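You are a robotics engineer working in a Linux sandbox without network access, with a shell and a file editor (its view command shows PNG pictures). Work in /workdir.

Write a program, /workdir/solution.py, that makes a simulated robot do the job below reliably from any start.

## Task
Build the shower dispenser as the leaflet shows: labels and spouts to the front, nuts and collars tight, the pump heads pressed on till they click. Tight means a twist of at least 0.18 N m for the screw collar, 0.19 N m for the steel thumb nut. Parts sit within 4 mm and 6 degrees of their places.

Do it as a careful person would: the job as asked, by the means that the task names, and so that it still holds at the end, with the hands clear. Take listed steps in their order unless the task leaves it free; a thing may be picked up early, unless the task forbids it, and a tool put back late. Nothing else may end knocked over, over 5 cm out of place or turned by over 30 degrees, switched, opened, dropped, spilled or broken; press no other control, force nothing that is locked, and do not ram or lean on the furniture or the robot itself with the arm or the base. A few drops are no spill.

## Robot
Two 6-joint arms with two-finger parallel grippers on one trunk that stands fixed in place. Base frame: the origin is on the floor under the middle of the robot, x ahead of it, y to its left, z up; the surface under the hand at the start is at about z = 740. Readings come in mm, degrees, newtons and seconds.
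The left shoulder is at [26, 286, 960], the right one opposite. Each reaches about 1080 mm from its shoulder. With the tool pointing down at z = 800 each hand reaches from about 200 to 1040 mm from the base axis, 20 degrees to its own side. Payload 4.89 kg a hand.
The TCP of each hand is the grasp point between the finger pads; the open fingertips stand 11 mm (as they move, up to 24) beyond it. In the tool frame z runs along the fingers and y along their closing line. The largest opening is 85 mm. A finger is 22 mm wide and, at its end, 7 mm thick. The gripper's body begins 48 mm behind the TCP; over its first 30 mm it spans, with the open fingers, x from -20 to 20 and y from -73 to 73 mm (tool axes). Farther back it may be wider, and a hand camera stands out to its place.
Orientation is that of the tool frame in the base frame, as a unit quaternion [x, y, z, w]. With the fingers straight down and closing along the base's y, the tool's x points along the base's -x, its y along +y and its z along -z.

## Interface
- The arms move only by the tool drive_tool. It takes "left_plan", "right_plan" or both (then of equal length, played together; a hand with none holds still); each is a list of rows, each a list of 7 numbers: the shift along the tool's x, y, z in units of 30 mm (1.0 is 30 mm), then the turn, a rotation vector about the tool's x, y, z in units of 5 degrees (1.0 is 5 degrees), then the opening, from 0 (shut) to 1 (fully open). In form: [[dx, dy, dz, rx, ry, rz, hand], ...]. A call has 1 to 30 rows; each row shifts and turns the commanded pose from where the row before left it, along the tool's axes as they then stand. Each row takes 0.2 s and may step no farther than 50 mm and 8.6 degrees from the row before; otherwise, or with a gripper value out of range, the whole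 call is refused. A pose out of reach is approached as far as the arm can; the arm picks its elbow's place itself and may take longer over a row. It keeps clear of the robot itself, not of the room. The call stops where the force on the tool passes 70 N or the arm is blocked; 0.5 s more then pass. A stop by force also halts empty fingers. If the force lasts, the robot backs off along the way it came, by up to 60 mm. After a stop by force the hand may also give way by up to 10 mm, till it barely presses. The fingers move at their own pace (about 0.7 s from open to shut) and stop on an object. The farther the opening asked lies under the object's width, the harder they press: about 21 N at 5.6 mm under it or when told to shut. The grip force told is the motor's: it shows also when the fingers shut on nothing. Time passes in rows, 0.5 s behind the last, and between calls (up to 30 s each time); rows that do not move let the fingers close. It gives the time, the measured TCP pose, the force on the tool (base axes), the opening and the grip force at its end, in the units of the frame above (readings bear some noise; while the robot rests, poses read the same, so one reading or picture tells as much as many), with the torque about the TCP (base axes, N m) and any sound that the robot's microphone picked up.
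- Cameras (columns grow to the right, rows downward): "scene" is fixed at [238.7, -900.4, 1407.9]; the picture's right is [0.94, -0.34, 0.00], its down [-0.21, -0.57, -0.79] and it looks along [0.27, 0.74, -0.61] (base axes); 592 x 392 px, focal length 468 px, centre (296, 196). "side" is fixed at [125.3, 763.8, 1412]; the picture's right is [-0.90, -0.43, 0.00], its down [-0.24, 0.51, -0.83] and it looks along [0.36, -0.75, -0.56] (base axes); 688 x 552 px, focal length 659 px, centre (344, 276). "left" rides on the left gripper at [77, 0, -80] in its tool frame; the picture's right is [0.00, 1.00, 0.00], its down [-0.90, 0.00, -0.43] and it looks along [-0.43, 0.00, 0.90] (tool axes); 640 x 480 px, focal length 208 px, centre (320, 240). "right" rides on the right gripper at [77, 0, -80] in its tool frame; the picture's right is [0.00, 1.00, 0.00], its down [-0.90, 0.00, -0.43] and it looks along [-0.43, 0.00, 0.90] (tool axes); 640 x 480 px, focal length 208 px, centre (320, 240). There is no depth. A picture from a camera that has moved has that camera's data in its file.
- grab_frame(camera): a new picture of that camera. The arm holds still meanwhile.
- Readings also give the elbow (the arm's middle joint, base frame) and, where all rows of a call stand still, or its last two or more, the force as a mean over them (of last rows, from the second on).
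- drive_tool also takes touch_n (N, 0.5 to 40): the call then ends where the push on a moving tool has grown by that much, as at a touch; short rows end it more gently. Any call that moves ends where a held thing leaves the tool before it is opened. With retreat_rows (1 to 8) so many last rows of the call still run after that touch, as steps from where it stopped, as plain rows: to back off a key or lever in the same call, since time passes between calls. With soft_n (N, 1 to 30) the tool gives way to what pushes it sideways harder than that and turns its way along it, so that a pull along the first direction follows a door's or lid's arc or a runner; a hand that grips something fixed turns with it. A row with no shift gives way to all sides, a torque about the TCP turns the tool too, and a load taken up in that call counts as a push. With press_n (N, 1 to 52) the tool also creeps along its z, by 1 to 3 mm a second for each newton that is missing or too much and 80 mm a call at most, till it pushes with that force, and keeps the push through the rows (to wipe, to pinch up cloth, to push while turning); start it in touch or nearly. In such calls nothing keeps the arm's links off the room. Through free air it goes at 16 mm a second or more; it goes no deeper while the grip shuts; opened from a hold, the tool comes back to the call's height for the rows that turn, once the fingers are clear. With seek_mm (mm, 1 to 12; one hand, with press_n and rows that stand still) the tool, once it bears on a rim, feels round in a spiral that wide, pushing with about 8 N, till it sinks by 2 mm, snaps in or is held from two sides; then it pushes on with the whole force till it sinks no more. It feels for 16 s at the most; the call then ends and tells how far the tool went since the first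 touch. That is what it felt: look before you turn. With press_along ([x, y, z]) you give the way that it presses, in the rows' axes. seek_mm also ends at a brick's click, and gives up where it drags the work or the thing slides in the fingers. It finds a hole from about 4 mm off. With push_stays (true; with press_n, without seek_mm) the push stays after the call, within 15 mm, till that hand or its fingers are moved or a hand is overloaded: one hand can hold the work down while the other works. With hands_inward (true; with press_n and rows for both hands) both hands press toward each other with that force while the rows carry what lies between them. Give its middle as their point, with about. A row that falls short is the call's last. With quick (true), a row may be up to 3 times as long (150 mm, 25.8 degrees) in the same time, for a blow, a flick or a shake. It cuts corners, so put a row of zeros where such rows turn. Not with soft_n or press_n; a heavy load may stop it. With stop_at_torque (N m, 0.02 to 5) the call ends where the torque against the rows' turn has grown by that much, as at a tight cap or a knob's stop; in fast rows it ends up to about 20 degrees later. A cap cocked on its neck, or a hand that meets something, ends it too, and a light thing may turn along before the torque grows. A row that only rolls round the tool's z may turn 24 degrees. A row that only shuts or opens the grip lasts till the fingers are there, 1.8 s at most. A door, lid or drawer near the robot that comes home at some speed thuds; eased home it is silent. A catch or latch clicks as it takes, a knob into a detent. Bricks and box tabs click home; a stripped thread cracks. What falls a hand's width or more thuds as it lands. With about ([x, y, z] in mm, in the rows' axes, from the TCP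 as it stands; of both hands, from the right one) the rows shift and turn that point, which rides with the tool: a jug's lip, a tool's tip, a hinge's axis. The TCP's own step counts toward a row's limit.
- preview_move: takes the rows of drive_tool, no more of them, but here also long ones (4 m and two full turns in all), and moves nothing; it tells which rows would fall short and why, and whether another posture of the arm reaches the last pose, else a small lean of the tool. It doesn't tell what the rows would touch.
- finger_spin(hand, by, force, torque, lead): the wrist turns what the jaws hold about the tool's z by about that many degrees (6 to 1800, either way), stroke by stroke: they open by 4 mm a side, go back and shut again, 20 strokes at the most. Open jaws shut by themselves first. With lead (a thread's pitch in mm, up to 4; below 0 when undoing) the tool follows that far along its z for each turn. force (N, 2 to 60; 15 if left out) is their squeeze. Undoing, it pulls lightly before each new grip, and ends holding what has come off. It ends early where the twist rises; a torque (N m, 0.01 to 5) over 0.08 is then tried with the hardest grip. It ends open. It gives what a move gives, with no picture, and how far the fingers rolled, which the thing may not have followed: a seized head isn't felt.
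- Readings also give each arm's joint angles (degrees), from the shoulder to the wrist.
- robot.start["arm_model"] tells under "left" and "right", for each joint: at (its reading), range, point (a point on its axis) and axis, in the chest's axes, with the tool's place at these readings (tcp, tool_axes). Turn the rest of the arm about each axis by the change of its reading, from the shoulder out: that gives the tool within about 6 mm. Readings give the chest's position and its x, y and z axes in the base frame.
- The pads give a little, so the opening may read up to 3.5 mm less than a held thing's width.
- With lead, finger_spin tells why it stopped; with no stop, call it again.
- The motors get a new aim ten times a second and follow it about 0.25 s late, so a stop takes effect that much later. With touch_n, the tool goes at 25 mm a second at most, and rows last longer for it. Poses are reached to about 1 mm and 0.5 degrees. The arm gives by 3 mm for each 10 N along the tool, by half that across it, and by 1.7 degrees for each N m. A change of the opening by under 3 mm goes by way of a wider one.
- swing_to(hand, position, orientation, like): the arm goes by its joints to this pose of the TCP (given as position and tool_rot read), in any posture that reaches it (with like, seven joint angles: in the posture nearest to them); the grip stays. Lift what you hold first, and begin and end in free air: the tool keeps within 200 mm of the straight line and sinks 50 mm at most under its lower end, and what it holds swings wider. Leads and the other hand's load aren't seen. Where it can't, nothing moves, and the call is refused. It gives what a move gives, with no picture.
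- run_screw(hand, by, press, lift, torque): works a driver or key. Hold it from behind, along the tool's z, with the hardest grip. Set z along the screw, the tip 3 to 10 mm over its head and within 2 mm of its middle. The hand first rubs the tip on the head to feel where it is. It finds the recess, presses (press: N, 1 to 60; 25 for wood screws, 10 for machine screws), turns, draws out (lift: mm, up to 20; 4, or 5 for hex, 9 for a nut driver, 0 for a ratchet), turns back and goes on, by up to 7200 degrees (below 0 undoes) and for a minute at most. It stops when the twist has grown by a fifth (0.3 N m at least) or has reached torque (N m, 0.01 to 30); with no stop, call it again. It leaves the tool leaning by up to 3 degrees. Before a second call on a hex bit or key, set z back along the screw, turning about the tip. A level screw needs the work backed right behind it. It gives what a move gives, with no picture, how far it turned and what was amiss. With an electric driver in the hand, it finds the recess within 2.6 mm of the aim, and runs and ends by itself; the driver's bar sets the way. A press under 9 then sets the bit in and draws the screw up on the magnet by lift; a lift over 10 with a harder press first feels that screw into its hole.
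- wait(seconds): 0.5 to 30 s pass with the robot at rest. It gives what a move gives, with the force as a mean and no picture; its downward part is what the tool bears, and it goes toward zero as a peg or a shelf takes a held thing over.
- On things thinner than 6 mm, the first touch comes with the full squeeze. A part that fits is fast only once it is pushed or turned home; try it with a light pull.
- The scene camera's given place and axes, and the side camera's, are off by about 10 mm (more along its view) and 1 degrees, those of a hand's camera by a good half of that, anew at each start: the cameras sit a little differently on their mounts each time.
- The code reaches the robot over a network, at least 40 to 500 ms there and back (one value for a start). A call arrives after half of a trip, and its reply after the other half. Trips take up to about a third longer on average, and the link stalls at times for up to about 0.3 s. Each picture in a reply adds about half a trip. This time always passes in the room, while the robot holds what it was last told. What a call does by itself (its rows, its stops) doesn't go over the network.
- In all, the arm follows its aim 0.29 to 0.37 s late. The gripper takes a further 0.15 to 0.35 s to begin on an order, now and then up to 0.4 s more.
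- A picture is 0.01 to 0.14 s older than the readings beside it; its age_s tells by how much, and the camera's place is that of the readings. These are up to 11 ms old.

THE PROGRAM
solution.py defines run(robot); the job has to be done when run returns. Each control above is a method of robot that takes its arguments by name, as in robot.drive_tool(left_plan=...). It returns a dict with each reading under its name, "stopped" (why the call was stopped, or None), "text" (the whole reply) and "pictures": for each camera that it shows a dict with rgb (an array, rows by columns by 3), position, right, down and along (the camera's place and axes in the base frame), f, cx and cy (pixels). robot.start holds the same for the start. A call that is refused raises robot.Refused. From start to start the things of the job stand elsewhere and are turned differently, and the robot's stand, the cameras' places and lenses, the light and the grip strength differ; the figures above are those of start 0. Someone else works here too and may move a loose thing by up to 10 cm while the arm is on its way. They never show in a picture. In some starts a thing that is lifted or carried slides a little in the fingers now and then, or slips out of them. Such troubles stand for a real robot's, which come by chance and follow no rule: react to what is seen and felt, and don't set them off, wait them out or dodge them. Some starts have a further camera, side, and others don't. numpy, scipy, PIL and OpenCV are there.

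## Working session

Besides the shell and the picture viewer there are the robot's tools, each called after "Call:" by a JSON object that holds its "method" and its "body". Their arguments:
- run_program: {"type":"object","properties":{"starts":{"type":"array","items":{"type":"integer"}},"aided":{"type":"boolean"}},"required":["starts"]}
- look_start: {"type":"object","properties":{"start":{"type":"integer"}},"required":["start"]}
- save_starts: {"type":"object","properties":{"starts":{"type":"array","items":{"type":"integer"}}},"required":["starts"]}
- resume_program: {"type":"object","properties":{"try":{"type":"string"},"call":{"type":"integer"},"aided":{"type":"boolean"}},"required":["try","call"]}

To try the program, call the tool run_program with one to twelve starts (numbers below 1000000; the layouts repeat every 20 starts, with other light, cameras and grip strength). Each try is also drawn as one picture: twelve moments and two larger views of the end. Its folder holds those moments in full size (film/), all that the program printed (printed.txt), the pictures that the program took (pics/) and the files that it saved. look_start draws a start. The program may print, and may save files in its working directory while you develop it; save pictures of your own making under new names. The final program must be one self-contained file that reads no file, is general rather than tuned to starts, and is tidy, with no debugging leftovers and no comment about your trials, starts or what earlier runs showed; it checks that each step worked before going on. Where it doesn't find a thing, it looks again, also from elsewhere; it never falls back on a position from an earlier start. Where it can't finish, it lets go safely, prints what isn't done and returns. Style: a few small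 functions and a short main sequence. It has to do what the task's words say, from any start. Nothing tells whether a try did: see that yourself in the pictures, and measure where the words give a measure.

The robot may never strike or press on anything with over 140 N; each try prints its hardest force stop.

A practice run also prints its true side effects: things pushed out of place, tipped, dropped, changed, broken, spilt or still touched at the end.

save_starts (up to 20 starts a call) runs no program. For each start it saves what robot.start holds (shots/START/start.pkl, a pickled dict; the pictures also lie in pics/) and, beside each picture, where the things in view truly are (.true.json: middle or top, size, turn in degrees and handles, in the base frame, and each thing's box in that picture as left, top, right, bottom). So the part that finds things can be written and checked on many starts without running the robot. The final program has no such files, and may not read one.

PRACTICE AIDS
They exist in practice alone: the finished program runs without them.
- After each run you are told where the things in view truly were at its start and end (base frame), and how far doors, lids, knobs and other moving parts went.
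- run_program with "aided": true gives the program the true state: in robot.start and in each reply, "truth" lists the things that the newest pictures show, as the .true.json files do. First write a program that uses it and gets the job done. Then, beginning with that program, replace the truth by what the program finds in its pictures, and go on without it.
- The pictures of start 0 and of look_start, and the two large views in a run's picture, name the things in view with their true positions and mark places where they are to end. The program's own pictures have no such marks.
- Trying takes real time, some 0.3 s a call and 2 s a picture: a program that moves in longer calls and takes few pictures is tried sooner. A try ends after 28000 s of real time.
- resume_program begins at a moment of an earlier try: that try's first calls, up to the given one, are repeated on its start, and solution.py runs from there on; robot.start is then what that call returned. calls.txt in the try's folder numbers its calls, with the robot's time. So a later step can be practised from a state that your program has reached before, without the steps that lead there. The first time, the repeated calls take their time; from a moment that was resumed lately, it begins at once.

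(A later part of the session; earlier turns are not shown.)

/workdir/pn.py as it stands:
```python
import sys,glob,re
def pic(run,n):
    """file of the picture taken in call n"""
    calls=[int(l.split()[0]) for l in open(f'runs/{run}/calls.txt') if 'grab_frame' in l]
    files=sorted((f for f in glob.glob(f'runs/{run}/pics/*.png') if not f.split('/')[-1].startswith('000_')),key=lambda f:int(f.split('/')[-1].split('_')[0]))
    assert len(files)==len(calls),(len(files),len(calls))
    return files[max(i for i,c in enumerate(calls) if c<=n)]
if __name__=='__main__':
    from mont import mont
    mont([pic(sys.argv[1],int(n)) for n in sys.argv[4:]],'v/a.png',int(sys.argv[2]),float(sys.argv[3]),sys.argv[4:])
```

```bash
cd /workdir; for r in 443 444 455; do echo "=== $r"; sed -n '/DROP pump/,$p' runs/039_start$r/log.txt | grep -v "spot_assembly\|spot nut\|spot head\|spot collar" | cut -c1-200 | head -26; done
```

```text
=== 443
[1319 #571] DROP pump (645.7,-331.8,884.4 y-75.3 t0.5)
[1319 #571] PRINT Trouble: the pump was let fall.
[1319 #571] recover 
[1319 #571] find pump
[1329 #577] identify pump 150 q 0.35 (825.0,-215.0,764.8 y-113.5 t73.2)  err[152.6, 79.8, -65.7] Tyaw -32.0 Ttilt 83
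[1356 #585] identify pump 30 q 0.29 (782.2,-317.7,762.2 y68.8 t74.1)  err[153.9, 84.9, -69.2] Tyaw -32.0 Ttilt 83
[1383 #593] identify pump 150 q 0.20 (331.4,-307.1,787.3 y1.1 t113.0)  err[-261.7, 42.1, -84.4] Tyaw -32.0 Ttilt 83
[1413 #600] identify pump 150 q 0.27 (804.3,-263.9,767.0 y75.9 t74.5)  err[169.2, 140.9, -64.7] Tyaw -32.0 Ttilt 83
[1437 #607] identify pump 30 q 0.33 (835.3,-183.2,763.7 y-112.7 t73.1)  err[164.5, 110.9, -66.7] Tyaw -32.0 Ttilt 83
[1463 #615] identify pump 150 q 0.21 (717.8,-357.1,838.0 y161.6 t79.3)  err[10.5, 3.9, 1.2] Tyaw -32.0 Ttilt 83
[1489 #622] identify pump 150 q 0.18 (761.4,-340.3,776.1 y-15.7 t104.6)  err[169.1, -7.7, -87.2] Tyaw -32.0 Ttilt 83
[1515 #629] identify pump 150 q 0.16 (412.9,-195.2,741.7 y90.4 t81.8)  err[-205.4, -91.1, -79.6] Tyaw -58.0 Ttilt 0
[1542 #636] identify pump 150 q 0.22 (934.9,-155.6,857.9 y147.2 t92.0)  err[265.9, -78.7, 25.9] Tyaw -58.0 Ttilt 0
[1569 #645] identify pump 150 q 0.20 (355.5,89.2,754.1 y3.4 t89.1)  err[-190.9, 60.8, -75.0] Tyaw -54.0 Ttilt 0
[1594 #652] identify pump 150 q 0.24 (680.0,161.3,761.0 y133.4 t95.0)  err[31.1, 172.9, -74.3] Tyaw -54.0 Ttilt 0
[1618 #659] identify pump 150 q 0.16 (581.1,611.2,745.4 y-0.2 t6.7)  err[-20.0, 575.3, -24.3] Tyaw -54.0 Ttilt 0
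[1645 #666] identify pump 150 q 0.16 (634.3,570.0,776.7 y86.2 t103.0)  err[31.2, 597.0, -67.0] Tyaw -54.0 Ttilt 0
[1645 #666] PRINT The dispenser is not finished: a pump could not be fitted. Still to fit: pump, collar, collar, collar, head, head, head.
[1667 #669] cpu 396.718156738
=== 444
[822 #327] DROP pump (655.1,-145.0,920.0 y-68.5 t0.0)
[822 #327] PRINT Trouble: the pump was let fall.
[822 #327] recover 
[822 #327] find pump
[832 #333] identify pump 150 q 0.38 (629.2,-223.9,769.1 y0.8 t0.4)  err[-0.2, -0.6, -0.2] Tyaw -107.0 Ttilt 0
[853 #339] identify pump 30 q 0.30 (628.2,-220.2,769.5 y90.7 t1.2)  err[-0.7, 1.6, 0.2] Tyaw -107.0 Ttilt 0
[876 #347] identify pump 150 q 0.30 (632.3,-222.8,769.0 y90.5 t2.3)  err[0.9, 0.2, -0.3] Tyaw -107.0 Ttilt 0
[900 #355] identify pump 30 q 0.30 (626.7,-218.8,769.8 y90.6 t2.1)  err[-1.4, 2.2, 0.4] Tyaw -107.0 Ttilt 0
[921 #361] identify pump 150 q 0.30 (624.5,-221.1,769.4 y0.7 t2.3)  err[-2.2, 1.0, 0.0] Tyaw -107.0 Ttilt 0
[943 #367] identify pump 30 q 0.34 (627.7,-223.2,769.4 y0.6 t0.4)  err[-0.9, -0.0, 0.1] Tyaw -107.0 Ttilt 0
[967 #375] identify pump 150 q 0.26 (726.0,-127.8,746.1 y79.1 t60.0)  err[84.7, -7.3, -53.6] Tyaw -64.0 Ttilt 0
[994 #383] identify pump 30 q 0.22 (730.3,-112.7,805.3 y78.1 t109.1)  err[90.1, 12.5, -44.6] Tyaw -64.0 Ttilt 0
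[1020 #391] identify pump 150 q 0.20 (459.0,-90.0,748.0 y93.9 t82.6)  err[-197.2, 39.1, -74.2] Tyaw -64.0 Ttilt 0
[1048 #398] identify pump 150 q 0.21 (751.9,-296.2,810.8 y-93.3 t108.2)  err[119.9, -130.8, -38.2] Tyaw -107.0 Ttilt 0
[1073 #405] identify pump 150 q 0.26 (340.1,-383.1,814.0 y-14.8 t117.7)  err[-207.1, 62.7, -23.1] Tyaw -90.0 Ttilt 0
[1098 #412] identify pump 30 q 0.15 (315.3,-407.1,749.8 y2.4 t78.6)  err[-224.3, 55.3, -47.2] Tyaw -90.0 Ttilt 0
[1126 #422] identify pump 150 q 0.14 (760.4,123.9,799.8 y-92.9 t117.3)  err[94.2, 140.9, -58.0] Tyaw -64.0 Ttilt 0
[1154 #429] identify pump 150 q 0.26 (378.5,52.5,754.4 y101.2 t90.9)  err[-285.4, 181.0, -76.5] Tyaw -64.0 Ttilt 0
[1181 #436] identify pump 30 q 0.15 (350.1,58.7,798.5 y91.0 t114.0)  err[-302.5, 183.2, -56.2] Tyaw -64.0 Ttilt 0
[1209 #444] identify pump 150 q 0.18 (701.1,608.8,802.3 y149.5 t117.0)  err[2.8, 705.7, -55.2] Tyaw -64.0 Ttilt 0
[1237 #451] identify pump 150 q 0.17 (480.6,590.4,797.0 y103.2 t116.7)  err[-183.9, 712.2, -60.3] Tyaw -64.0 Ttilt 0
[1237 #451] PRINT The dispenser is not finished: a pump could not be fitted. Still to fit: pump, pump, collar, collar, collar, head, head, head.
[1258 #454] cpu 230.234880935
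=== 455
[986 #400] DROP pump (602.3,-117.9,899.1 y-74.7 t0.0)
[986 #400] PRINT Trouble: the pump was let fall.
[986 #400] recover 
[986 #400] find pump
[997 #406] identify pump 150 q 0.26 (702.0,93.6,754.1 y-74.5 t85.5)  err[137.4, 0.3, -71.2] Tyaw -56.0 Ttilt 0
[1030 #415] identify pump 30 q 0.28 (747.2,-45.5,740.3 y98.7 t69.1)  err[157.4, -24.4, -68.1] Tyaw -56.0 Ttilt 0
[1061 #425] identify pump 150 q 0.18 (659.3,-162.2,851.1 y165.7 t88.8)  err[2.5, 19.8, -8.7] Tyaw -133.0 Ttilt 81
[1089 #432] identify pump 150 q 0.28 (324.1,-151.3,761.4 y-41.1 t90.4)  err[-228.2, -24.2, -100.0] Tyaw -133.0 Ttilt 81
[1117 #439] identify pump 30 q 0.17 (330.6,-136.0,750.5 y-48.6 t81.4)  err[-227.6, -13.9, -101.5] Tyaw -133.0 Ttilt 81
[1148 #448] identify pump 150 q 0.35 (775.5,-150.2,757.1 y91.0 t66.4)  err[176.4, 72.5, -79.6] Tyaw -133.0 Ttilt 81
[1177 #456] identify pump 30 q 0.38 (773.2,-157.3,758.3 y89.6 t68.5)  err[175.7, 66.2, -80.5] Tyaw -133.0 Ttilt 81
[1204 #463] identify pump 150 q 0.41 (793.8,-156.2,761.9 y-70.6 t72.5)  err[214.9, -43.8, -80.8] Tyaw -133.0 Ttilt 81
[1231 #470] identify pump 30 q 0.31 (821.8,-265.0,758.1 y95.7 t68.6)  err[213.7, -42.4, -80.8] Tyaw -133.0 Ttilt 81
[1261 #479] identify pump 150 q 0.20 (572.7,48.1,853.5 y101.7 t92.4)  err[-20.6, 72.4, 21.0] Tyaw -56.0 Ttilt 0
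[1292 #488] identify pump 150 q 0.23 (352.0,-328.4,817.7 y-35.9 t119.9)  err[-205.2, -0.3, -21.5] Tyaw -90.0 Ttilt 0
[1326 #497] identify pump 150 q 0.16 (770.5,37.7,852.3 y94.6 t90.4)  err[184.7, 63.2, 21.8] Tyaw -56.0 Ttilt 0
[1355 #506] identify pump 150 q 0.21 (699.6,-340.8,763.5 y-143.4 t88.7)  err[52.0, -17.0, -44.1] Tyaw -90.0 Ttilt 0
[1386 #515] identify pump 150 q 0.16 (505.1,338.5,768.7 y85.1 t97.1)  err[-70.7, 363.6, -68.8] Tyaw -56.0 Ttilt 0
[1417 #522] identify pump 150 q 0.11 (641.5,626.6,680.0 y89.9 t47.7)  err[60.6, 636.5, -109.1] Tyaw -56.0 Ttilt 0
[1448 #527] spot pump r12 True sc 0.08 q 0.4 (773.0,-156.9,758.3 y89.5 t68.5) err[175.6, 66.6, -80.5] Tyaw -133.0 Ttilt 81
[1448 #527] relay 
[1448 #527] drag 
[1470 #533]     l  {'touch_n': 4} [771.1, -77.8, 822.5] F [0.3, 0.2, 0.1] w 0.0 
[1472 #534]     l  {'touch_n': 4} [770.0, -77.8, 813.7] F [0.2, 0.3, 0.3] w 0.0 
[1475 #535]     l  {'press_n': 6, 'press_along': [0.5903074715947431, 0.0023094111001694673, 0.8071751703315653]} [720.4, -83.3, 788.7] F [-0.3, 0.9, 0.7] w 0.0 
[1477 #536] find pump
```

```bash
cd /workdir; python pn.py 039_start443 3 1 573 575 577 >/dev/null; cp v/a.png v/b.png; python pn.py 039_start455 3 1 402 404 406; cp v/a.png v/c.png; python pn.py 039_start448 3 1 456 458 460; python - <<'E'
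from PIL import Image
L=[Image.open(f'v/{x}.png') for x in 'bca'];a=L[0];o=Image.new('RGB',(a.width,a.height*3))
for i,m in enumerate(L): o.paste(m,(0,i*a.height))
o.save('v/a.png')
E
for r in 445 440; do echo "=== $r"; sed -n '/DROP head/,$p' runs/039_start$r/log.txt | grep -v "spot_assembly\|spot nut\|spot pump\|spot collar\|regard" | cut -c1-190 | head -64; done
```

```text
=== 445
[1740 #807] DROP head (667.2,235.8,923.9 y64.2 t0.0)
[1740 #807] PRINT Trouble: the head was let fall.
[1740 #807] recover 
[1742 #809] find head
[1752 #815] identify head 150 q 0.89 (573.4,236.0,759.4 y-128.6 t179.2)  err[-0.8, 0.4, -0.1] Tyaw 51.0 Ttilt 180
[1774 #821] identify head 30 q 0.86 (573.9,235.8,759.4 y-128.1 t179.1)  err[-0.3, 0.2, -0.2] Tyaw 51.0 Ttilt 180
[1787 #823] spot head r12 True sc 0.06 q 0.91 (573.8,235.8,759.4 y-128.2 t179.1) err[-0.3, 0.1, -0.2] Tyaw 51.0 Ttilt 180
[1787 #823] spot head r12 True sc 0.56 q 0.91 (640.3,348.3,740.0 y-96.3 t0.0) err[0.7, 0.6, -0.4] Tyaw -96.0 Ttilt 0
[1787 #823] relay 
[1787 #823] grasp left (8.7,-15.1,-14.7 y120.0 t54.0) w24 hand (567.2,251.8,774.2 y111.8 t126.6) twist 94
[1795 #825] spot head r12 True sc 0.56 q 0.89 (573.0,235.6,759.4 y-128.5 t179.1) err[-1.0, 0.0, -0.2] Tyaw 51.0 Ttilt 180
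[1798 #828]     l  {'touch_n': 8} [566.7, 251.0, 775.2] F [-0.3, -0.1, -0.3] w 36.7 
[1802 #832]     l  {'touch_n': 20} [565.4, 252.1, 784.3] F [-0.6, 0.4, 0.1] w 23.5 
[1803 #833] set_down (529.4,-81.6,752.1 y120.0 t90.0) hand (522.4,-69.1,770.3 y-60.1 t143.9) twist -26
[1822 #847]     l  {'touch_n': 5} [521.8, -69.1, 770.6] F [1.0, 0.8, 0.6] w 23.5 stopped in row 5 (left hand): TOUCH
[1822 #847] offer head rests 0.5 off 0.8
[1826 #849] find head
[1842 #859] identify head 150 q 0.82 (543.0,-72.5,751.7 y125.3 t88.7)  err[-0.2, 0.2, -1.2] Tyaw 36.0 Ttilt 90
[1865 #865] identify head 30 q 0.81 (543.0,-72.6,752.3 y125.5 t89.7)  err[-0.2, 0.1, -0.7] Tyaw 36.0 Ttilt 90
[1887 #871] spot head r12 True sc 0.12 q 0.78 (543.0,-72.3,752.3 y125.1 t89.7) err[-0.2, 0.3, -0.7] Tyaw 36.0 Ttilt 90
[1887 #871] relay 
[1887 #871] grasp right (19.7,0.6,10.7 y-0.0 t126.0) w24 hand (552.8,-78.4,771.5 y125.1 t141.6) twist 116
[1901 #876] spot head r12 True sc 0.12 q 0.92 (543.1,-73.2,752.3 y126.4 t89.7) err[-0.1, -0.3, -0.7] Tyaw 36.0 Ttilt 90
[1905 #879]     r  {'touch_n': 8} [554.0, -78.9, 772.9] F [-1.4, 1.4, 5.9] w 36.6 
[1909 #883]     r  {'touch_n': 20} [553.0, -78.9, 780.3] F [0.7, 0.4, -0.7] w 24.8 
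[1910 #884] set_down (504.2,-150.0,740.0 y75.0 t0.0) hand (508.8,-131.3,751.0 y75.1 t126.0) twist 28
[1922 #894]     r  {'touch_n': 5} [508.2, -131.4, 763.2] F [0.3, -0.6, 0.9] w 24.8 
[1922 #894] offer head rests -0.6 off 0.5
[1936 #902] spot head r12 True sc 0.64 q 0.91 (512.0,-148.7,740.0 y53.5 t0.0) err[0.4, 0.4, -0.4] Tyaw 53.0 Ttilt 0
[1936 #902] grasp left (0.0,0.0,26.6 y-90.0 t180.0) w24 hand (512.0,-148.7,766.6 y-36.5 t180.0) twist 4
[1938 #904] spot head r12 True sc 0.7 q 0.85 (511.9,-148.5,740.0 y53.1 t0.0) err[0.2, 0.5, -0.4] Tyaw 53.0 Ttilt 0
[1941 #906]     l  {'touch_n': 8} [510.9, -149.9, 766.8] F [-0.4, 0.5, 0.5] w 44.0 
[1946 #911]     l  {'touch_n': 20} [511.8, -148.8, 777.2] F [0.5, 0.0, 0.1] w 24.9 
[1962 #927]     l  {'touch_n': 5} [677.9, 216.1, 912.3] F [-0.4, 0.0, -3.6] w 24.9 stopped in row 4 (left hand): TOUCH
[1962 #927] offer head rests 4.4 off 0.3
[1964 #929] grasp left (0.0,0.0,26.6 y-90.0 t180.0) w24 hand (677.9,216.0,912.6 y-2.7 t180.0) twist 4
[1966 #931] spot head r12 True sc 0.74 q 0.89 (677.6,216.3,886.0 y87.3 t0.0) err[-0.7, -0.3, 0.6] Tyaw 87.0 Ttilt 0
[1969 #933]     l  {'touch_n': 8} [679.1, 216.2, 913.8] F [0.0, 0.6, 0.7] w 44.1 
[1975 #938]     l  {'touch_n': 19} [678.1, 216.5, 909.1] F [-2.2, -1.3, 17.5] w 24.9 heard: snap
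[1980 #942] spot head r6 True sc 0.76 q 0.91 (678.4,216.5,881.0 y87.5 t0.0) err[0.1, -0.0, -0.4] Tyaw 87.0 Ttilt 1
[1980 #942] confirm head True sc 0.76 q 0.91 err[0.1, -0.0, -0.4] Tyaw 87.0 Ttilt 1 yaw 87.5
[1980 #942] install ==== head grey (682.3,483.0,740.0 y-112.3 t0.0) -> (0.0, 141) (674.4,138.6,881.0 y87.3 t0.0)
[1983 #945] spot head r12 True sc 0.64 q 0.91 (682.3,482.9,740.0 y-111.7 t0.0) err[0.5, 0.2, -0.4] Tyaw -112.0 Ttilt 0
[1983 #945] spot head r12 True sc 0.65 q 0.86 (640.1,347.5,740.0 y-95.7 t0.0) err[0.5, -0.3, -0.4] Tyaw -96.0 Ttilt 0
[1983 #945] grasp left (0.0,0.0,26.6 y-120.0 t180.0) w24 hand (682.3,482.9,766.6 y128.3 t180.0) twist 110
[1987 #947] spot head r12 True sc 0.7 q 0.72 (682.6,482.4,740.0 y-113.0 t0.0) err[0.9, -0.1, -0.4] Tyaw -112.0 Ttilt 0
[1991 #950]     l  {'touch_n': 8} [684.5, 482.9, 767.9] F [-0.2, -0.1, 0.4] w 44.5 
[1997 #955]     l  {'touch_n': 20} [683.3, 481.7, 776.0] F [0.3, 0.0, 0.5] w 24.3 
[2001 #958]     l  {} [685.4, 450.0, 899.5] F [-0.3, -0.4, 0.1] w 49.5 heard: thud
[2001 #958] DROP head (685.3,450.3,873.7 y-128.3 t0.4)
[2001 #958] PRINT Trouble: the head was let fall.
[2001 #958] recover 
[2004 #960] find head
[2016 #966] identify head 150 q 0.84 (803.8,424.2,753.1 y150.6 t88.0)  err[-0.2, 0.4, 0.8] Tyaw 60.0 Ttilt 90
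[2041 #973] identify head 30 q 0.81 (803.8,424.3,751.8 y149.0 t88.9)  err[0.1, 0.3, 0.7] Tyaw 60.0 Ttilt 90
[2057 #975] spot head r12 True sc 0.05 q 0.72 (804.2,424.1,751.8 y150.7 t88.9) err[0.3, 0.6, 0.7] Tyaw 60.0 Ttilt 90
[2057 #975] relay 
[2057 #975] grasp left (17.5,0.0,8.7 y-0.0 t126.0) w24 hand (812.5,421.7,769.3 y150.7 t144.6) twist 147
[2065 #977] spot head r12 True sc 0.05 q 0.74 (804.8,424.6,751.8 y143.3 t88.9) err[1.5, -0.8, 0.7] Tyaw 60.0 Ttilt 90
[2069 #980]     l  {'touch_n': 8} [812.4, 421.3, 771.1] F [-1.3, 0.7, 2.5] w 36.4 
[2073 #984]     l  {'touch_n': 20} [813.2, 420.6, 778.5] F [-0.4, 0.3, -0.1] w 25.1 
[2074 #985] set_down (534.2,-90.0,740.0 y-120.0 t0.0) hand (526.5,-105.6,747.6 y-119.7 t126.0) twist -55
[2093 #996]     l  {'touch_n': 5} [526.0, -106.6, 764.3] F [0.3, -0.2, 0.0] w 25.1 
[2093 #996] offer head rests -0.9 off 0.9
=== 440
[2579 #1182] DROP head (440.1,134.3,867.1 y-89.2 t0.4)
[2579 #1182] PRINT Trouble: the head was let fall.
[2579 #1182] recover 
[2582 #1184] find head
[2592 #1190] identify head 150 q 0.86 (520.2,142.7,759.9 y100.3 t179.8)  err[0.7, -0.2, 0.2] Tyaw -80.0 Ttilt 180
[2617 #1196] identify head 30 q 0.86 (519.6,142.6,760.0 y100.3 t179.7)  err[0.1, -0.3, 0.3] Tyaw -80.0 Ttilt 180
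[2632 #1198] spot head r12 True sc 0.05 q 0.9 (519.8,142.6,760.0 y100.4 t179.7) err[0.3, -0.3, 0.3] Tyaw -80.0 Ttilt 180
[2632 #1198] spot head r12 True sc 0.67 q 0.92 (487.0,180.4,740.0 y-108.9 t0.0) err[-0.0, 0.1, -0.4] Tyaw -110.0 Ttilt 0
[2632 #1198] relay 
[2632 #1198] grasp left (-8.7,-15.1,-16.7 y60.0 t54.0) w24 hand (533.2,153.9,776.7 y40.4 t125.8) twist 27
[2641 #1200] spot head r12 True sc 0.67 q 0.82 (520.6,142.2,760.0 y101.8 t179.7) err[1.0, -0.4, 0.3] Tyaw -80.0 Ttilt 180
[2644 #1202]     l  {'touch_n': 8} [533.0, 153.2, 777.1] F [0.1, -0.1, -0.2] w 36.4 
[2646 #1204] PRINT Trouble: the fingers have missed the head.
[2646 #1204] recover 
[2651 #1206] find head
[2664 #1212] identify head 150 q 0.81 (517.0,138.7,760.4 y87.6 t179.9)  err[-0.3, 0.2, 0.7] Tyaw -92.0 Ttilt 180
[2686 #1218] identify head 30 q 0.84 (517.3,138.6,760.6 y87.6 t179.3)  err[-0.1, 0.2, 0.8] Tyaw -92.0 Ttilt 180
[2700 #1220] spot head r12 True sc 0.07 q 0.86 (517.0,138.5,760.6 y87.4 t179.3) err[-0.4, 0.0, 0.8] Tyaw -92.0 Ttilt 180
[2700 #1220] spot head r12 True sc 0.67 q 0.89 (486.9,180.1,740.0 y-108.9 t0.0) err[-0.2, -0.1, -0.4] Tyaw -110.0 Ttilt 0
[2700 #1220] relay 
[2700 #1220] grasp left (-17.5,0.0,-16.7 y-0.0 t54.0) w24 hand (518.0,155.8,777.4 y87.4 t126.5) twist 73
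[2710 #1222] spot head r12 True sc 0.67 q 0.88 (517.0,139.5,760.6 y87.6 t179.3) err[-0.3, 1.1, 0.8] Tyaw -92.0 Ttilt 180
[2712 #1224]     l  {'touch_n': 8} [519.4, 156.3, 778.8] F [0.1, -0.2, 0.2] w 36.5 
[2716 #1227] PRINT Trouble: the fingers have missed the head.
[2716 #1227] recover 
[2720 #1229] find head
[2735 #1236] identify head 150 q 0.88 (516.1,133.8,760.4 y86.8 t179.3)  err[-0.3, 0.2, 0.6] Tyaw -93.0 Ttilt 180
[2758 #1242] identify head 30 q 0.86 (516.2,133.9,760.3 y87.2 t179.4)  err[-0.1, 0.3, 0.6] Tyaw -93.0 Ttilt 180
[2772 #1244] spot head r12 True sc 0.06 q 0.85 (516.2,134.1,760.3 y86.8 t179.4) err[-0.1, 0.4, 0.6] Tyaw -93.0 Ttilt 180
[2772 #1244] spot head r12 True sc 0.69 q 0.9 (487.0,180.4,740.0 y-109.2 t0.0) err[-0.1, 0.2, -0.4] Tyaw -110.0 Ttilt 0
[2772 #1244] relay 
[2772 #1244] grasp left (-8.7,-15.1,-14.7 y60.0 t54.0) w24 hand (531.8,142.1,774.8 y26.8 t125.6) twist 19
[2781 #1246] spot head r12 True sc 0.69 q 0.79 (517.0,133.8,760.3 y88.1 t179.4) err[0.6, 0.3, 0.6] Tyaw -93.0 Ttilt 180
[2784 #1248]     l  {'touch_n': 8} [532.5, 142.6, 775.9] F [-0.7, -0.6, 0.0] w 35.9 
[2788 #1252]     l  {'touch_n': 20} [532.4, 142.3, 786.2] F [-0.9, -0.4, 0.2] w 23.2 
[2789 #1253] set_down (463.7,260.4,752.1 y90.0 t90.0) hand (463.8,244.8,769.8 y89.9 t144.4) twist 117
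[2805 #1266]     l  {'touch_n': 5} [462.9, 244.4, 770.7] F [0.6, 1.0, 0.6] w 23.2 stopped in row 4 (left hand): TOUCH
[2805 #1266] offer head rests 0.9 off 0.9
[2808 #1268] find head
[2822 #1274] identify head 150 q 0.76 (477.2,261.7,752.2 y83.3 t90.2)  err[-0.3, -0.0, 0.0] Tyaw 173.0 Ttilt 90
[2847 #1280] identify head 30 q 0.79 (477.1,261.8,752.3 y83.0 t89.6)  err[-0.4, -0.0, -0.3] Tyaw 173.0 Ttilt 90
[2861 #1282] spot head r12 True sc 0.07 q 0.85 (477.3,261.8,752.3 y82.3 t89.6) err[-0.1, -0.2, -0.3] Tyaw 173.0 Ttilt 90
[2861 #1282] spot head r12 True sc 0.63 q 0.92 (486.7,180.0,740.0 y-110.4 t0.0) err[-0.3, 0.1, -0.4] Tyaw -110.0 Ttilt 0
[2861 #1282] relay 
[2861 #1282] grasp left (-19.0,0.4,10.7 y180.0 t126.0) w24 hand (482.7,271.7,770.9 y-97.7 t142.3) twist -114
[2870 #1284] spot head r12 True sc 0.63 q 0.81 (477.4,261.8,752.3 y84.5 t89.6) err[-0.3, 0.4, -0.3] Tyaw 173.0 Ttilt 90
[2873 #1286]     l  {'touch_n': 8} [483.3, 271.8, 772.3] F [-0.1, -1.6, 1.7] w 36.5 
[2878 #1291]     l  {'touch_n': 20} [481.5, 272.3, 780.1] F [-0.4, -0.1, -1.1] w 25.3 
[2879 #1292] set_down (613.7,150.0,740.0 y-150.0 t0.0) hand (629.3,158.8,750.6 y30.4 t126.2) twist 21
[2893 #1303]     l  {'touch_n': 5} [631.6, 160.1, 763.4] F [-0.2, 0.2, -0.4] w 25.3 
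[2893 #1303] offer head rests -1.7 off 0.8
[2899 #1307] spot head r12 True sc 0.21 q 0.67 (595.7,153.8,740.0 y-139.5 t0.0) err[-0.9, 0.7, -0.4] Tyaw -64.0 Ttilt 90
[2899 #1307] spot head r12 True sc 0.62 q 0.75 (485.8,180.4,740.0 y-110.2 t0.0) err[-1.2, 0.4, -0.4] Tyaw -110.0 Ttilt 0
[2899 #1307] grasp left (0.0,0.0,26.6 y105.0 t180.0) w24 hand (595.7,153.8,766.6 y-34.5 t180.0) twist -21
[2901 #1309] spot head r12 True sc 0.37 q 0.38 (595.8,149.2,740.0 y-136.9 t0.0) err[-1.2, -4.3, -0.4] Tyaw -64.0 Ttilt 90
[2904 #1311]     l  {'touch_n': 8} [595.9, 149.3, 767.5] F [-0.7, -0.1, -0.2] w 43.9 
[2907 #1313] PRINT Trouble: the fingers have missed the head.
[2907 #1313] recover 
[2911 #1315] find head
[2921 #1321] identify head 150 q 0.75 (601.1,154.5,751.7 y-150.7 t89.2)  err[0.1, -0.3, -1.1] Tyaw -64.0 Ttilt 90
[2944 #1327] identify head 30 q 0.77 (600.9,154.4,752.8 y-152.2 t89.5)  err[0.1, -0.1, -0.1] Tyaw -64.0 Ttilt 90
[2960 #1329] spot head r12 True sc 0.05 q 0.73 (601.0,154.4,752.8 y-151.3 t89.5) err[0.1, -0.3, -0.1] Tyaw -64.0 Ttilt 90
[2960 #1329] spot head r12 True sc 0.6 q 0.81 (485.3,180.2,740.0 y-110.5 t0.0) err[-1.6, 0.3, -0.4] Tyaw -110.0 Ttilt 0
[2960 #1329] relay 
```

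View /workdir/v/a.png

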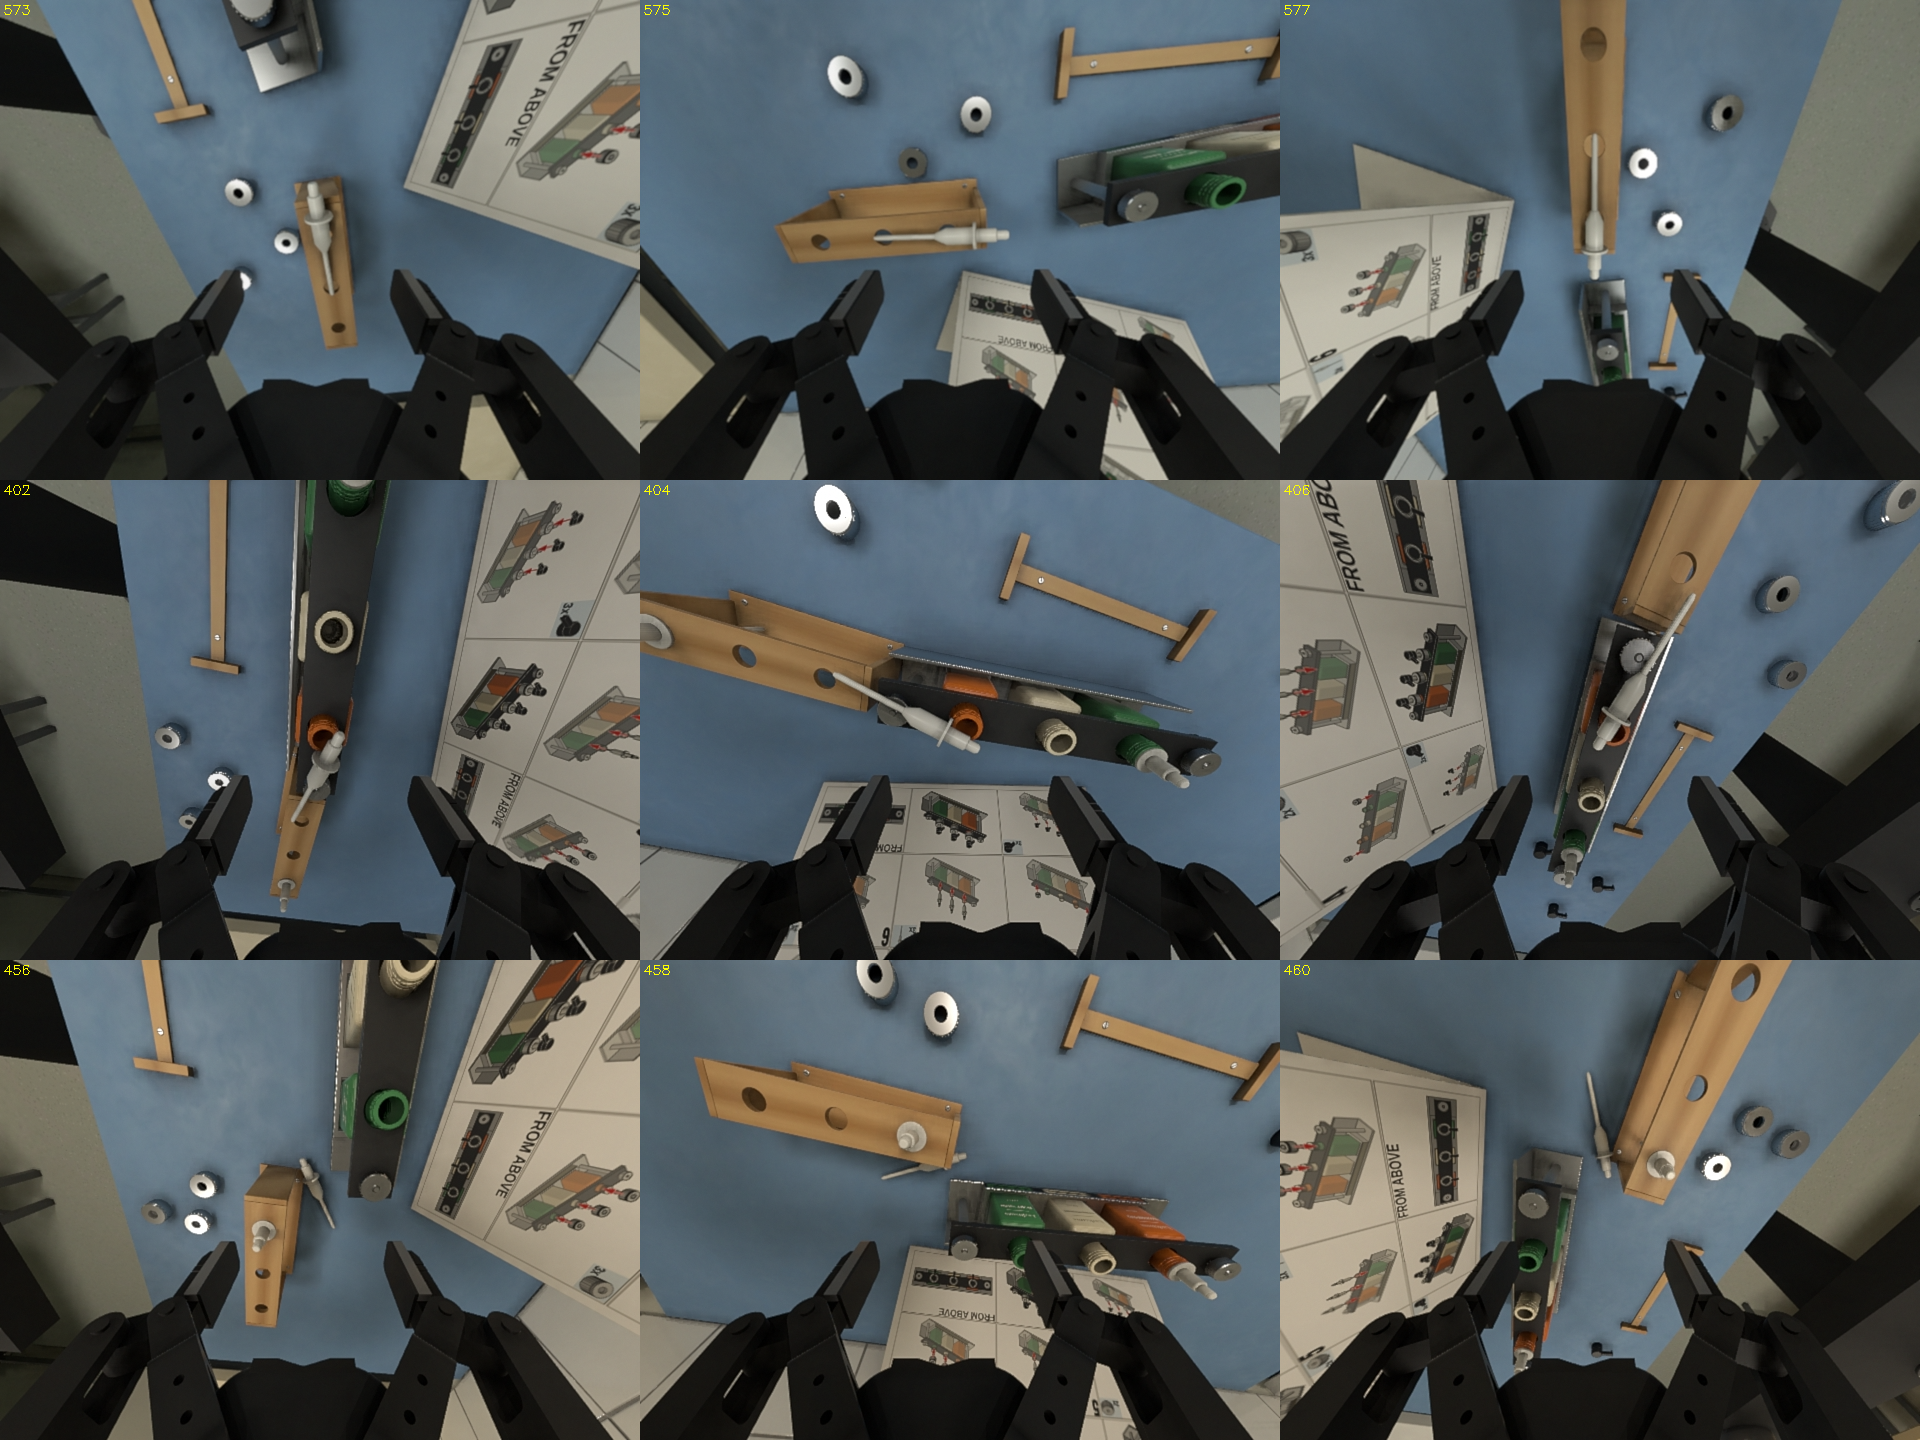

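```bash
cd /workdir; ls; wc -l src/*.py; cat build.sh; cat src/a_*.py
```

```text
H0.pkl
H1.pkl
Hx.pkl
alltruth.py
an1.py
an2.py
ba1.py
build.sh
cal0.py
crop.py
data.py
dbg.py
dd.py
ed.py
ef.py
fall.pkl
fd0.py
fd1.py
fd2.py
fd3.py
fd4.py
fd5.py
fd6.py
geo.py
hard.pkl
he0L.pkl
he0R.pkl
ih.py
ih2.py
ih3.py
ih4.py
ih5.py
lab.pkl
lay.py
lg.sh
lib0.py
lib1.py
m1.py
m2.py
m3.py
m4.py
m4b.py
mont.py
o1.txt
o2.txt
pics
pn.py
pr.sh
r1.pkl
r2.pkl
rg.py
rg2.py
rp.py
runs
scan2.py
shots
sol.py
solution.py
solution_036.py
src
src_022
src_025
src_029
src_030
src_032
src_035
src_036
src_038
start0
t1.py
t10.py
t11.py
t12.py
t13.py
t14.py
t15.py
t16.py
t17.py
t18.py
t19.py
t2.py
t20.py
t21.py
t22.py
t23.py
t24.py
t25.py
t26.py
t27.py
t28.py
t3.py
t4.py
t5.py
t6.py
t7.py
t8.py
t9.py
tb.py
tb2.py
tb3.py
td.py
tf.py
tl.py
tp.py
tp2.py
tp3.py
tp4.py
tp5.py
tq.py
tr.py
tv.py
tv2.py
tv3.py
tvx.py
tw.py
tw2.py
unused.py
v
x1.py
x2.py
x3.py
x4.py
  249 src/a_shapes.py
  324 src/b_vision.py
  172 src/c_arm.py
  233 src/d_bench.py
  339 src/e_handling.py
  183 src/f_job.py
 1500 total
#!/bin/bash
cd /workdir; cat src/[a-z]_*.py > sol.py; if [ "$1" = final ]; then cp sol.py solution.py; else cat sol.py dbg.py > solution.py; fi; python -m pyflakes sol.py 2>/dev/null; python -c "import sol"
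"""Builds the shower dispenser: bottles, lock bar, thumb nuts, pumps, collars, pump heads.

Everything is found with the two hand cameras, by fitting the parts' known shapes to the
edges in the pictures. Units: mm, degrees, N, N m. A pose is a 4 x 4 matrix in the base frame.
"""
from collections import Counter, namedtuple
from contextlib import suppress
from functools import lru_cache
from itertools import chain, islice, product, takewhile
from operator import itemgetter

import cv2
import numpy as np
from scipy.optimize import least_squares
from scipy.spatial.transform import Rotation

TABLE = 740.0


# ---------------------------------------------------------------- poses

def frame(x=0.0, y=0.0, z=0.0, yaw=0.0):
    return nudge([x, y, z, 0, 0, yaw])


def nudge(step):
    """The pose made of a shift and a rotation vector."""
    pose = np.eye(4)
    pose[:3, :3] = Rotation.from_rotvec(step[3:], degrees=True).as_matrix()
    pose[:3, 3] = step[:3]
    return pose


def apply(pose, points):
    return np.asarray(points, float) @ pose[:3, :3].T + pose[:3, 3]


def yaw_of(pose):
    return np.degrees(np.arctan2(-pose[0, 1], pose[1, 1]))


def tilt_of(pose):
    return np.degrees(np.arccos(np.clip(pose[2, 2], -1, 1)))


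def wrap(angle, period=360):
    return (angle + period / 2) % period - period / 2


def apart(a, b):
    """The level distance between two poses."""
    return np.linalg.norm(a[:2, 3] - b[:2, 3])


def alike(a, b):
    """Whether two poses are much the same: within 25 mm and 35 degrees."""
    return apart(a, b) < 25 and np.trace(a[:3, :3].T @ b[:3, :3]) > 1 + 2 * np.cos(np.radians(35))


def raised(pose, height):
    return frame(z=height) @ pose


def upright(pose, z):
    return frame(*pose[:2, 3], z, yaw_of(pose))


inv = np.linalg.inv


# ---------------------------------------------------------------- shapes
# An edge is a list of samples, each a point and a second one a little farther along it.
# A part's frame has its origin in the middle of its foot; its front looks along -y.

def line(a, b, pitch=6.0):
    a, b = np.array(a, float), np.array(b, float)
    length = np.linalg.norm(b - a)
    count = max(2, round(length / pitch))
    points = a + (b - a) * np.linspace(0, 1, count + 2)[1:-1, None]
    return np.stack([points, points + (b - a) / length * 0.1], 1)


def ring(radius, z, x=0.0):
    angles = np.linspace(0, 2 * np.pi, int(10 + 1.5 * radius), endpoint=False)[:, None] + [0, 0.01]
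    return np.stack([x + radius * np.cos(angles), radius * np.sin(angles), z + 0 * angles], -1)


def rect(x0, x1, y0, y1, z, pitch=6.0):
    corners = [(x0, y0, z), (x1, y0, z), (x1, y1, z), (x0, y1, z)]
    return np.vstack([line(corners[i - 1], corners[i], pitch) for i in range(4)])


def uprights(xs, ys, z0, z1):
    return np.vstack([line((x, y, z0), (x, y, z1), 8) for x in xs for y in ys])


def block(x0, x1, y0, y1, z0, z1, corner=0.0):
    return [(x0 + x1) / 2, (y0 + y1) / 2, (z0 + z1) / 2, (x1 - x0) / 2, (y1 - y0) / 2, (z1 - z0) / 2, corner]


def rod(radius, z0, z1, x=0.0):
    return block(x - radius, x + radius, -radius, radius, z0, z1, radius)


def gap(points, solids):
    """How far the points lie outside these blocks and rods."""
    out = abs(points - solids[..., :3]) - solids[..., 3:6]
    flat, high = out[..., :2] + solids[..., 6:], out[..., 2]
    flat = np.linalg.norm(np.maximum(flat, 0), axis=-1) + np.minimum(flat.max(-1), 0) - solids[..., 6]
    return np.hypot(np.maximum(flat, 0), np.maximum(high, 0)) + np.minimum(np.maximum(flat, high), 0)


class Shape:
    """marks: level edges to search for; edges: further ones to fit; face: points of known
    colour; blocks: upright blocks and rods; flanks: rods whose outline is fitted too;
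    period: the turn after which it looks the same, 0 for a round part."""

    def __init__(self, marks, blocks, face=(), edges=(), flanks=(), period=0):
        self.marks, self.edges = (np.vstack([np.empty((0, 2, 3)), *lines]) for lines in (marks, edges))
        self.blocks, self.flanks = np.reshape(blocks, (-1, 7)), np.reshape(flanks, (-1, 7))
        self.solids = np.vstack([self.blocks, self.flanks])
        self.face, self.period = np.reshape(face, (-1, 3)).astype(float), period
        self.radius = np.linalg.norm(self.marks[:, 0, :2], axis=1).max(initial=0)
        low, high = (self.solids[:, :3] - self.solids[:, 3:6]).min(0), (self.solids[:, :3] + self.solids[:, 3:6]).max(0)
        self.centre, self.half, self.height = (low + high) / 2, (high - low) / 2, high[2]
        self.points = np.vstack([self.outline(eye)[:, 0] for eye in 1e4 * np.eye(3)[:2]])

    def outline(self, eye):
        """All edge samples as seen from eye."""
        edges = [self.marks, self.edges]
        for x, y, z, radius, _, half, _ in self.flanks:
            toward = np.arctan2(eye[1] - y, eye[0] - x)
            spread = np.arccos(radius / max(radius, np.hypot(eye[0] - x, eye[1] - y)))
            for angle in (toward - spread, toward + spread):
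                foot = np.array([x + radius * np.cos(angle), y + radius * np.sin(angle), z])
                edges.append(line(foot - [0, 0, half], foot + [0, 0, half], max(3.0, half / 5)))
        return np.vstack(edges)

    def distance(self, points):
        return gap(points[..., None, :], self.solids).min(-1)

    def hides(self, points, eye):
        """Which points lie behind a solid, as seen from eye."""
        rays = (eye - points) / np.linalg.norm(eye - points, axis=1, keepdims=True) + 1e-9
        middle, half = self.solids[:, None, :3], self.solids[:, None, 3:6]
        walls = (np.stack([middle - half, middle + half]) - points) / rays
        enter, leave = np.maximum(walls.min(0).max(-1), 1.5), walls.max(0).min(-1)
        solid, point = crossed = np.nonzero(enter < leave)
        probes = points[point] + rays[point] * np.linspace(enter[crossed], leave[crossed], 7)[..., None]
        return np.isin(np.arange(len(points)), point[gap(probes, self.solids[solid]).min(0) < -0.3])

    def laid(self, turn):
        """The pose in which it lies on the origin, turned by this rotation vector."""
        pose = nudge([0, 0, 0, *turn]) @ frame(z=-self.height / 2)
        return raised(pose, -apply(pose, self.points)[:, 2].min() if np.any(turn) else self.height / 2)

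    def over(self, pose, points):
        """The places on its surface straight over these points of it, when it lies in this pose."""
        places = apply(pose, points)
        places[:, 2] = apply(pose, self.points)[:, 2].max() + 5
        for _ in range(20):
            places[:, 2] -= self.distance(apply(inv(pose), places))
        return places

    def tumbled(self, turn):
        """What shows of it from above when it is laid over by this rotation vector."""
        pose = self.laid(turn)
        eye = apply(inv(pose), [0, 0, 1e4])
        edges = self.outline(eye)
        marks = apply(pose, edges[~self.hides(edges[:, 0], eye)])
        ways = marks[:, 1] - marks[:, 0]
        marks = marks[abs(ways[:, 2]) < 0.8 * np.linalg.norm(ways, axis=1)]
        spine = np.outer(np.linspace(0.3, 0.7, 5), [0, 0, self.height])
        face = self.over(pose, spine if 30 < abs(turn[1]) < 150 else self.face)
        for points in (marks, face):
            points[..., 2] = 2 * np.round(points[..., 2] / 2)
        return Shape([marks], self.solids, face, period=360 if sum(turn) % 180 else self.period)


def dots(radius, z):
    return ring(radius, z)[::2, 0]


POCKETS, STUDS = (-78.0, 0.0, 78.0), (-137.0, 137.0)
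SHAPES = {
    'bracket': Shape(
        marks=[*(line((x + side, -24, 26), (x + side, 24, 26), 8) for x in POCKETS for side in (-26, 26)),
               *(line((x - 24, -26, 26), (x + 24, -26, 26), 8) for x in POCKETS),
               *(line((x, -32, z), (x, 32, z), 10) for x, z in ((-158, 8), (-112, 26), (112, 26), (158, 8))),
               line((-158, 32.4, 63), (158, 32.4, 63), 10)],
        edges=[line((-158, -32, 8), (-112, -32, 8)), line((112, -32, 8), (158, -32, 8)),
               line((-112, -32, 26), (112, -32, 26), 12), uprights((-158, 158), (32,), 8, 63)],
        face=[(x, y, 26) for x in (-108, -39, 39, 108) for y in (-20, 0, 20)],
        blocks=[block(-158, 158, -32, 36, 0, 8), block(-158, 158, 32.4, 36, 0, 63),
                *(block(-112, 112, y, y + 6, 0, 26) for y in (-32, 26)),
                *(block(x0, x1, -32, 32, 0, 26) for x0, x1 in ((-112, -104), (-52, -26), (26, 52), (104, 112)))],
        flanks=[rod(radius, z0, z1, x) for x in STUDS for radius, z0, z1 in ((5.8, 8, 93), (2.6, 93, 117.5))],
        period=360),
    'bottle': Shape(
        marks=[ring(8, 112.5), ring(12, 112.5), rect(-24, 24, -24, 24, 84)],
        edges=[rect(-24.3, 24.3, -24.3, 24.3, 0.7), uprights((-23.8, 23.8), (-23.8, 23.8), 4, 81)],
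        face=[*dots(10, 112.5), *dots(19, 85)],
        blocks=[block(-25, 25, -25, 25, 0, 85, 4), rod(12, 85, 112.5)], flanks=[rod(12.3, 87, 112)], period=90),
    'bar': Shape(
        marks=[rect(-153, 153, -20, 20, 8, 8), *(ring(14, 8, x) for x in POCKETS), *(ring(3.4, 8, x) for x in STUDS)],
        edges=[rect(-153, 153, -20, 20, 0, 8)],
        face=[(x, y, 8) for x in (-146, -115, -39, 39, 115, 146) for y in (-12, 12)],
        blocks=[block(-153, 153, -20, 20, 0, 8)], period=180),
    'rest': Shape(marks=[], blocks=[block(-115, 115, -8, 8, 0, 6), *(block(x, x + 10, -28, 28, 0, 12) for x in (-115, 105))]),
    'nut': Shape(
        marks=[ring(12.1, 14), ring(2.9, 14)], edges=[ring(12.3, 5), ring(5.8, 0), ring(2.9, 0)],
        face=dots(7.5, 14), blocks=[], flanks=[rod(12.5, 5, 14), rod(5.8, 0, 5)]),
    'collar': Shape(
        marks=[ring(16.2, 18), ring(6.45, 18)], edges=[ring(16.2, 0), ring(13, 0)],
        face=dots(11.5, 18), blocks=[], flanks=[rod(16.5, 0, 18)]),
    'pump': Shape(
        marks=[ring(11.9, 94), ring(3.3, 121.4)], face=dots(9, 95),
        edges=[ring(2.4, 2.6), ring(7.5, 67.5), ring(6, 95), ring(5.9, 110.5)],
        blocks=[rod(11.8, 93.8, 94.2), rod(3.3, 118, 121.4)],
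        flanks=[rod(2.4, 2.6, 62), rod(7.6, 67.5, 93), rod(5.9, 95, 110.5), rod(4.2, 111, 118)]),
    'head': Shape(
        marks=[ring(11.4, 19.3), rect(-3.7, 3.7, -35.5, -13, 17.5, 3)[:-2]],
        edges=[ring(12.1, 0.3), ring(4.3, 0), rect(-3.7, 3.7, -35.5, -13, 13, 3)[:-2]],
        face=[*dots(7, 19.3), *((0, -y, 17.5) for y in range(15, 35, 2))],
        blocks=[block(-3.7, 3.7, -35.5, 0, 13, 17.5), rod(11.4, 0, 19.3)], flanks=[rod(12.1, 0.3, 18)], period=360),
    'rack': Shape(
        marks=[rect(-95, 95, -21, 21, 101)], face=[(x, y, 101) for x in (-85, -30, 30, 85) for y in (-12, 12)],
        blocks=[block(-97, 97, -21, 21, 93, 101), block(-97, 97, -30, 30, 0, 8),
                block(-97, -88, -25, 25, 0, 93), block(88, 97, -25, 25, 0, 93)], period=180),
    'leaflet': Shape(
        marks=[line((-210, 0, 6), (210, 0, 6), 10)], edges=[line((x, 0, 6), (x, 148, 263), 10) for x in (-210, 210)],
        face=[(x, 11.5, 26) for x in range(-200, 201, 25)],
        blocks=[block(-210, 210, 0.577 * (z - 6), 190, 0, z) for z in range(6, 267, 10)], period=360),
}


def tilted(tilts, heights, axis=(0, 1, 0)):
    return [(np.multiply(tilt, axis), height) for tilt, height in product(tilts, heights)]


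# How a part may come to lie when it falls: its turn, and how high over the table its lowest point then is.
RESTS = {
    'bottle': tilted((0, 35, 70, 90, 105), (0, 12, 26)),
    'bar': tilted((0, 12, 24), (0, 12)) + tilted((0,), (93, 120)) + tilted((25, 50, 75), (0,), (1, 0, 0)),
    'pump': tilted((70, 84, 95, 115), (0, 18)) + tilted((90,), (101,)) + tilted((0,), (8, 29)),
    'nut': tilted((0, 90, 180), (0, 8, 104)) + tilted((37,), (0,)),
    'collar': tilted((0, 40, 90, 140, 180), (0, 8, 108)),
    'head': tilted((0, 90, -90, 180), (0, 8, 101)) + tilted((125, -125), (0,)) + tilted((0,), (144,)),
}
```

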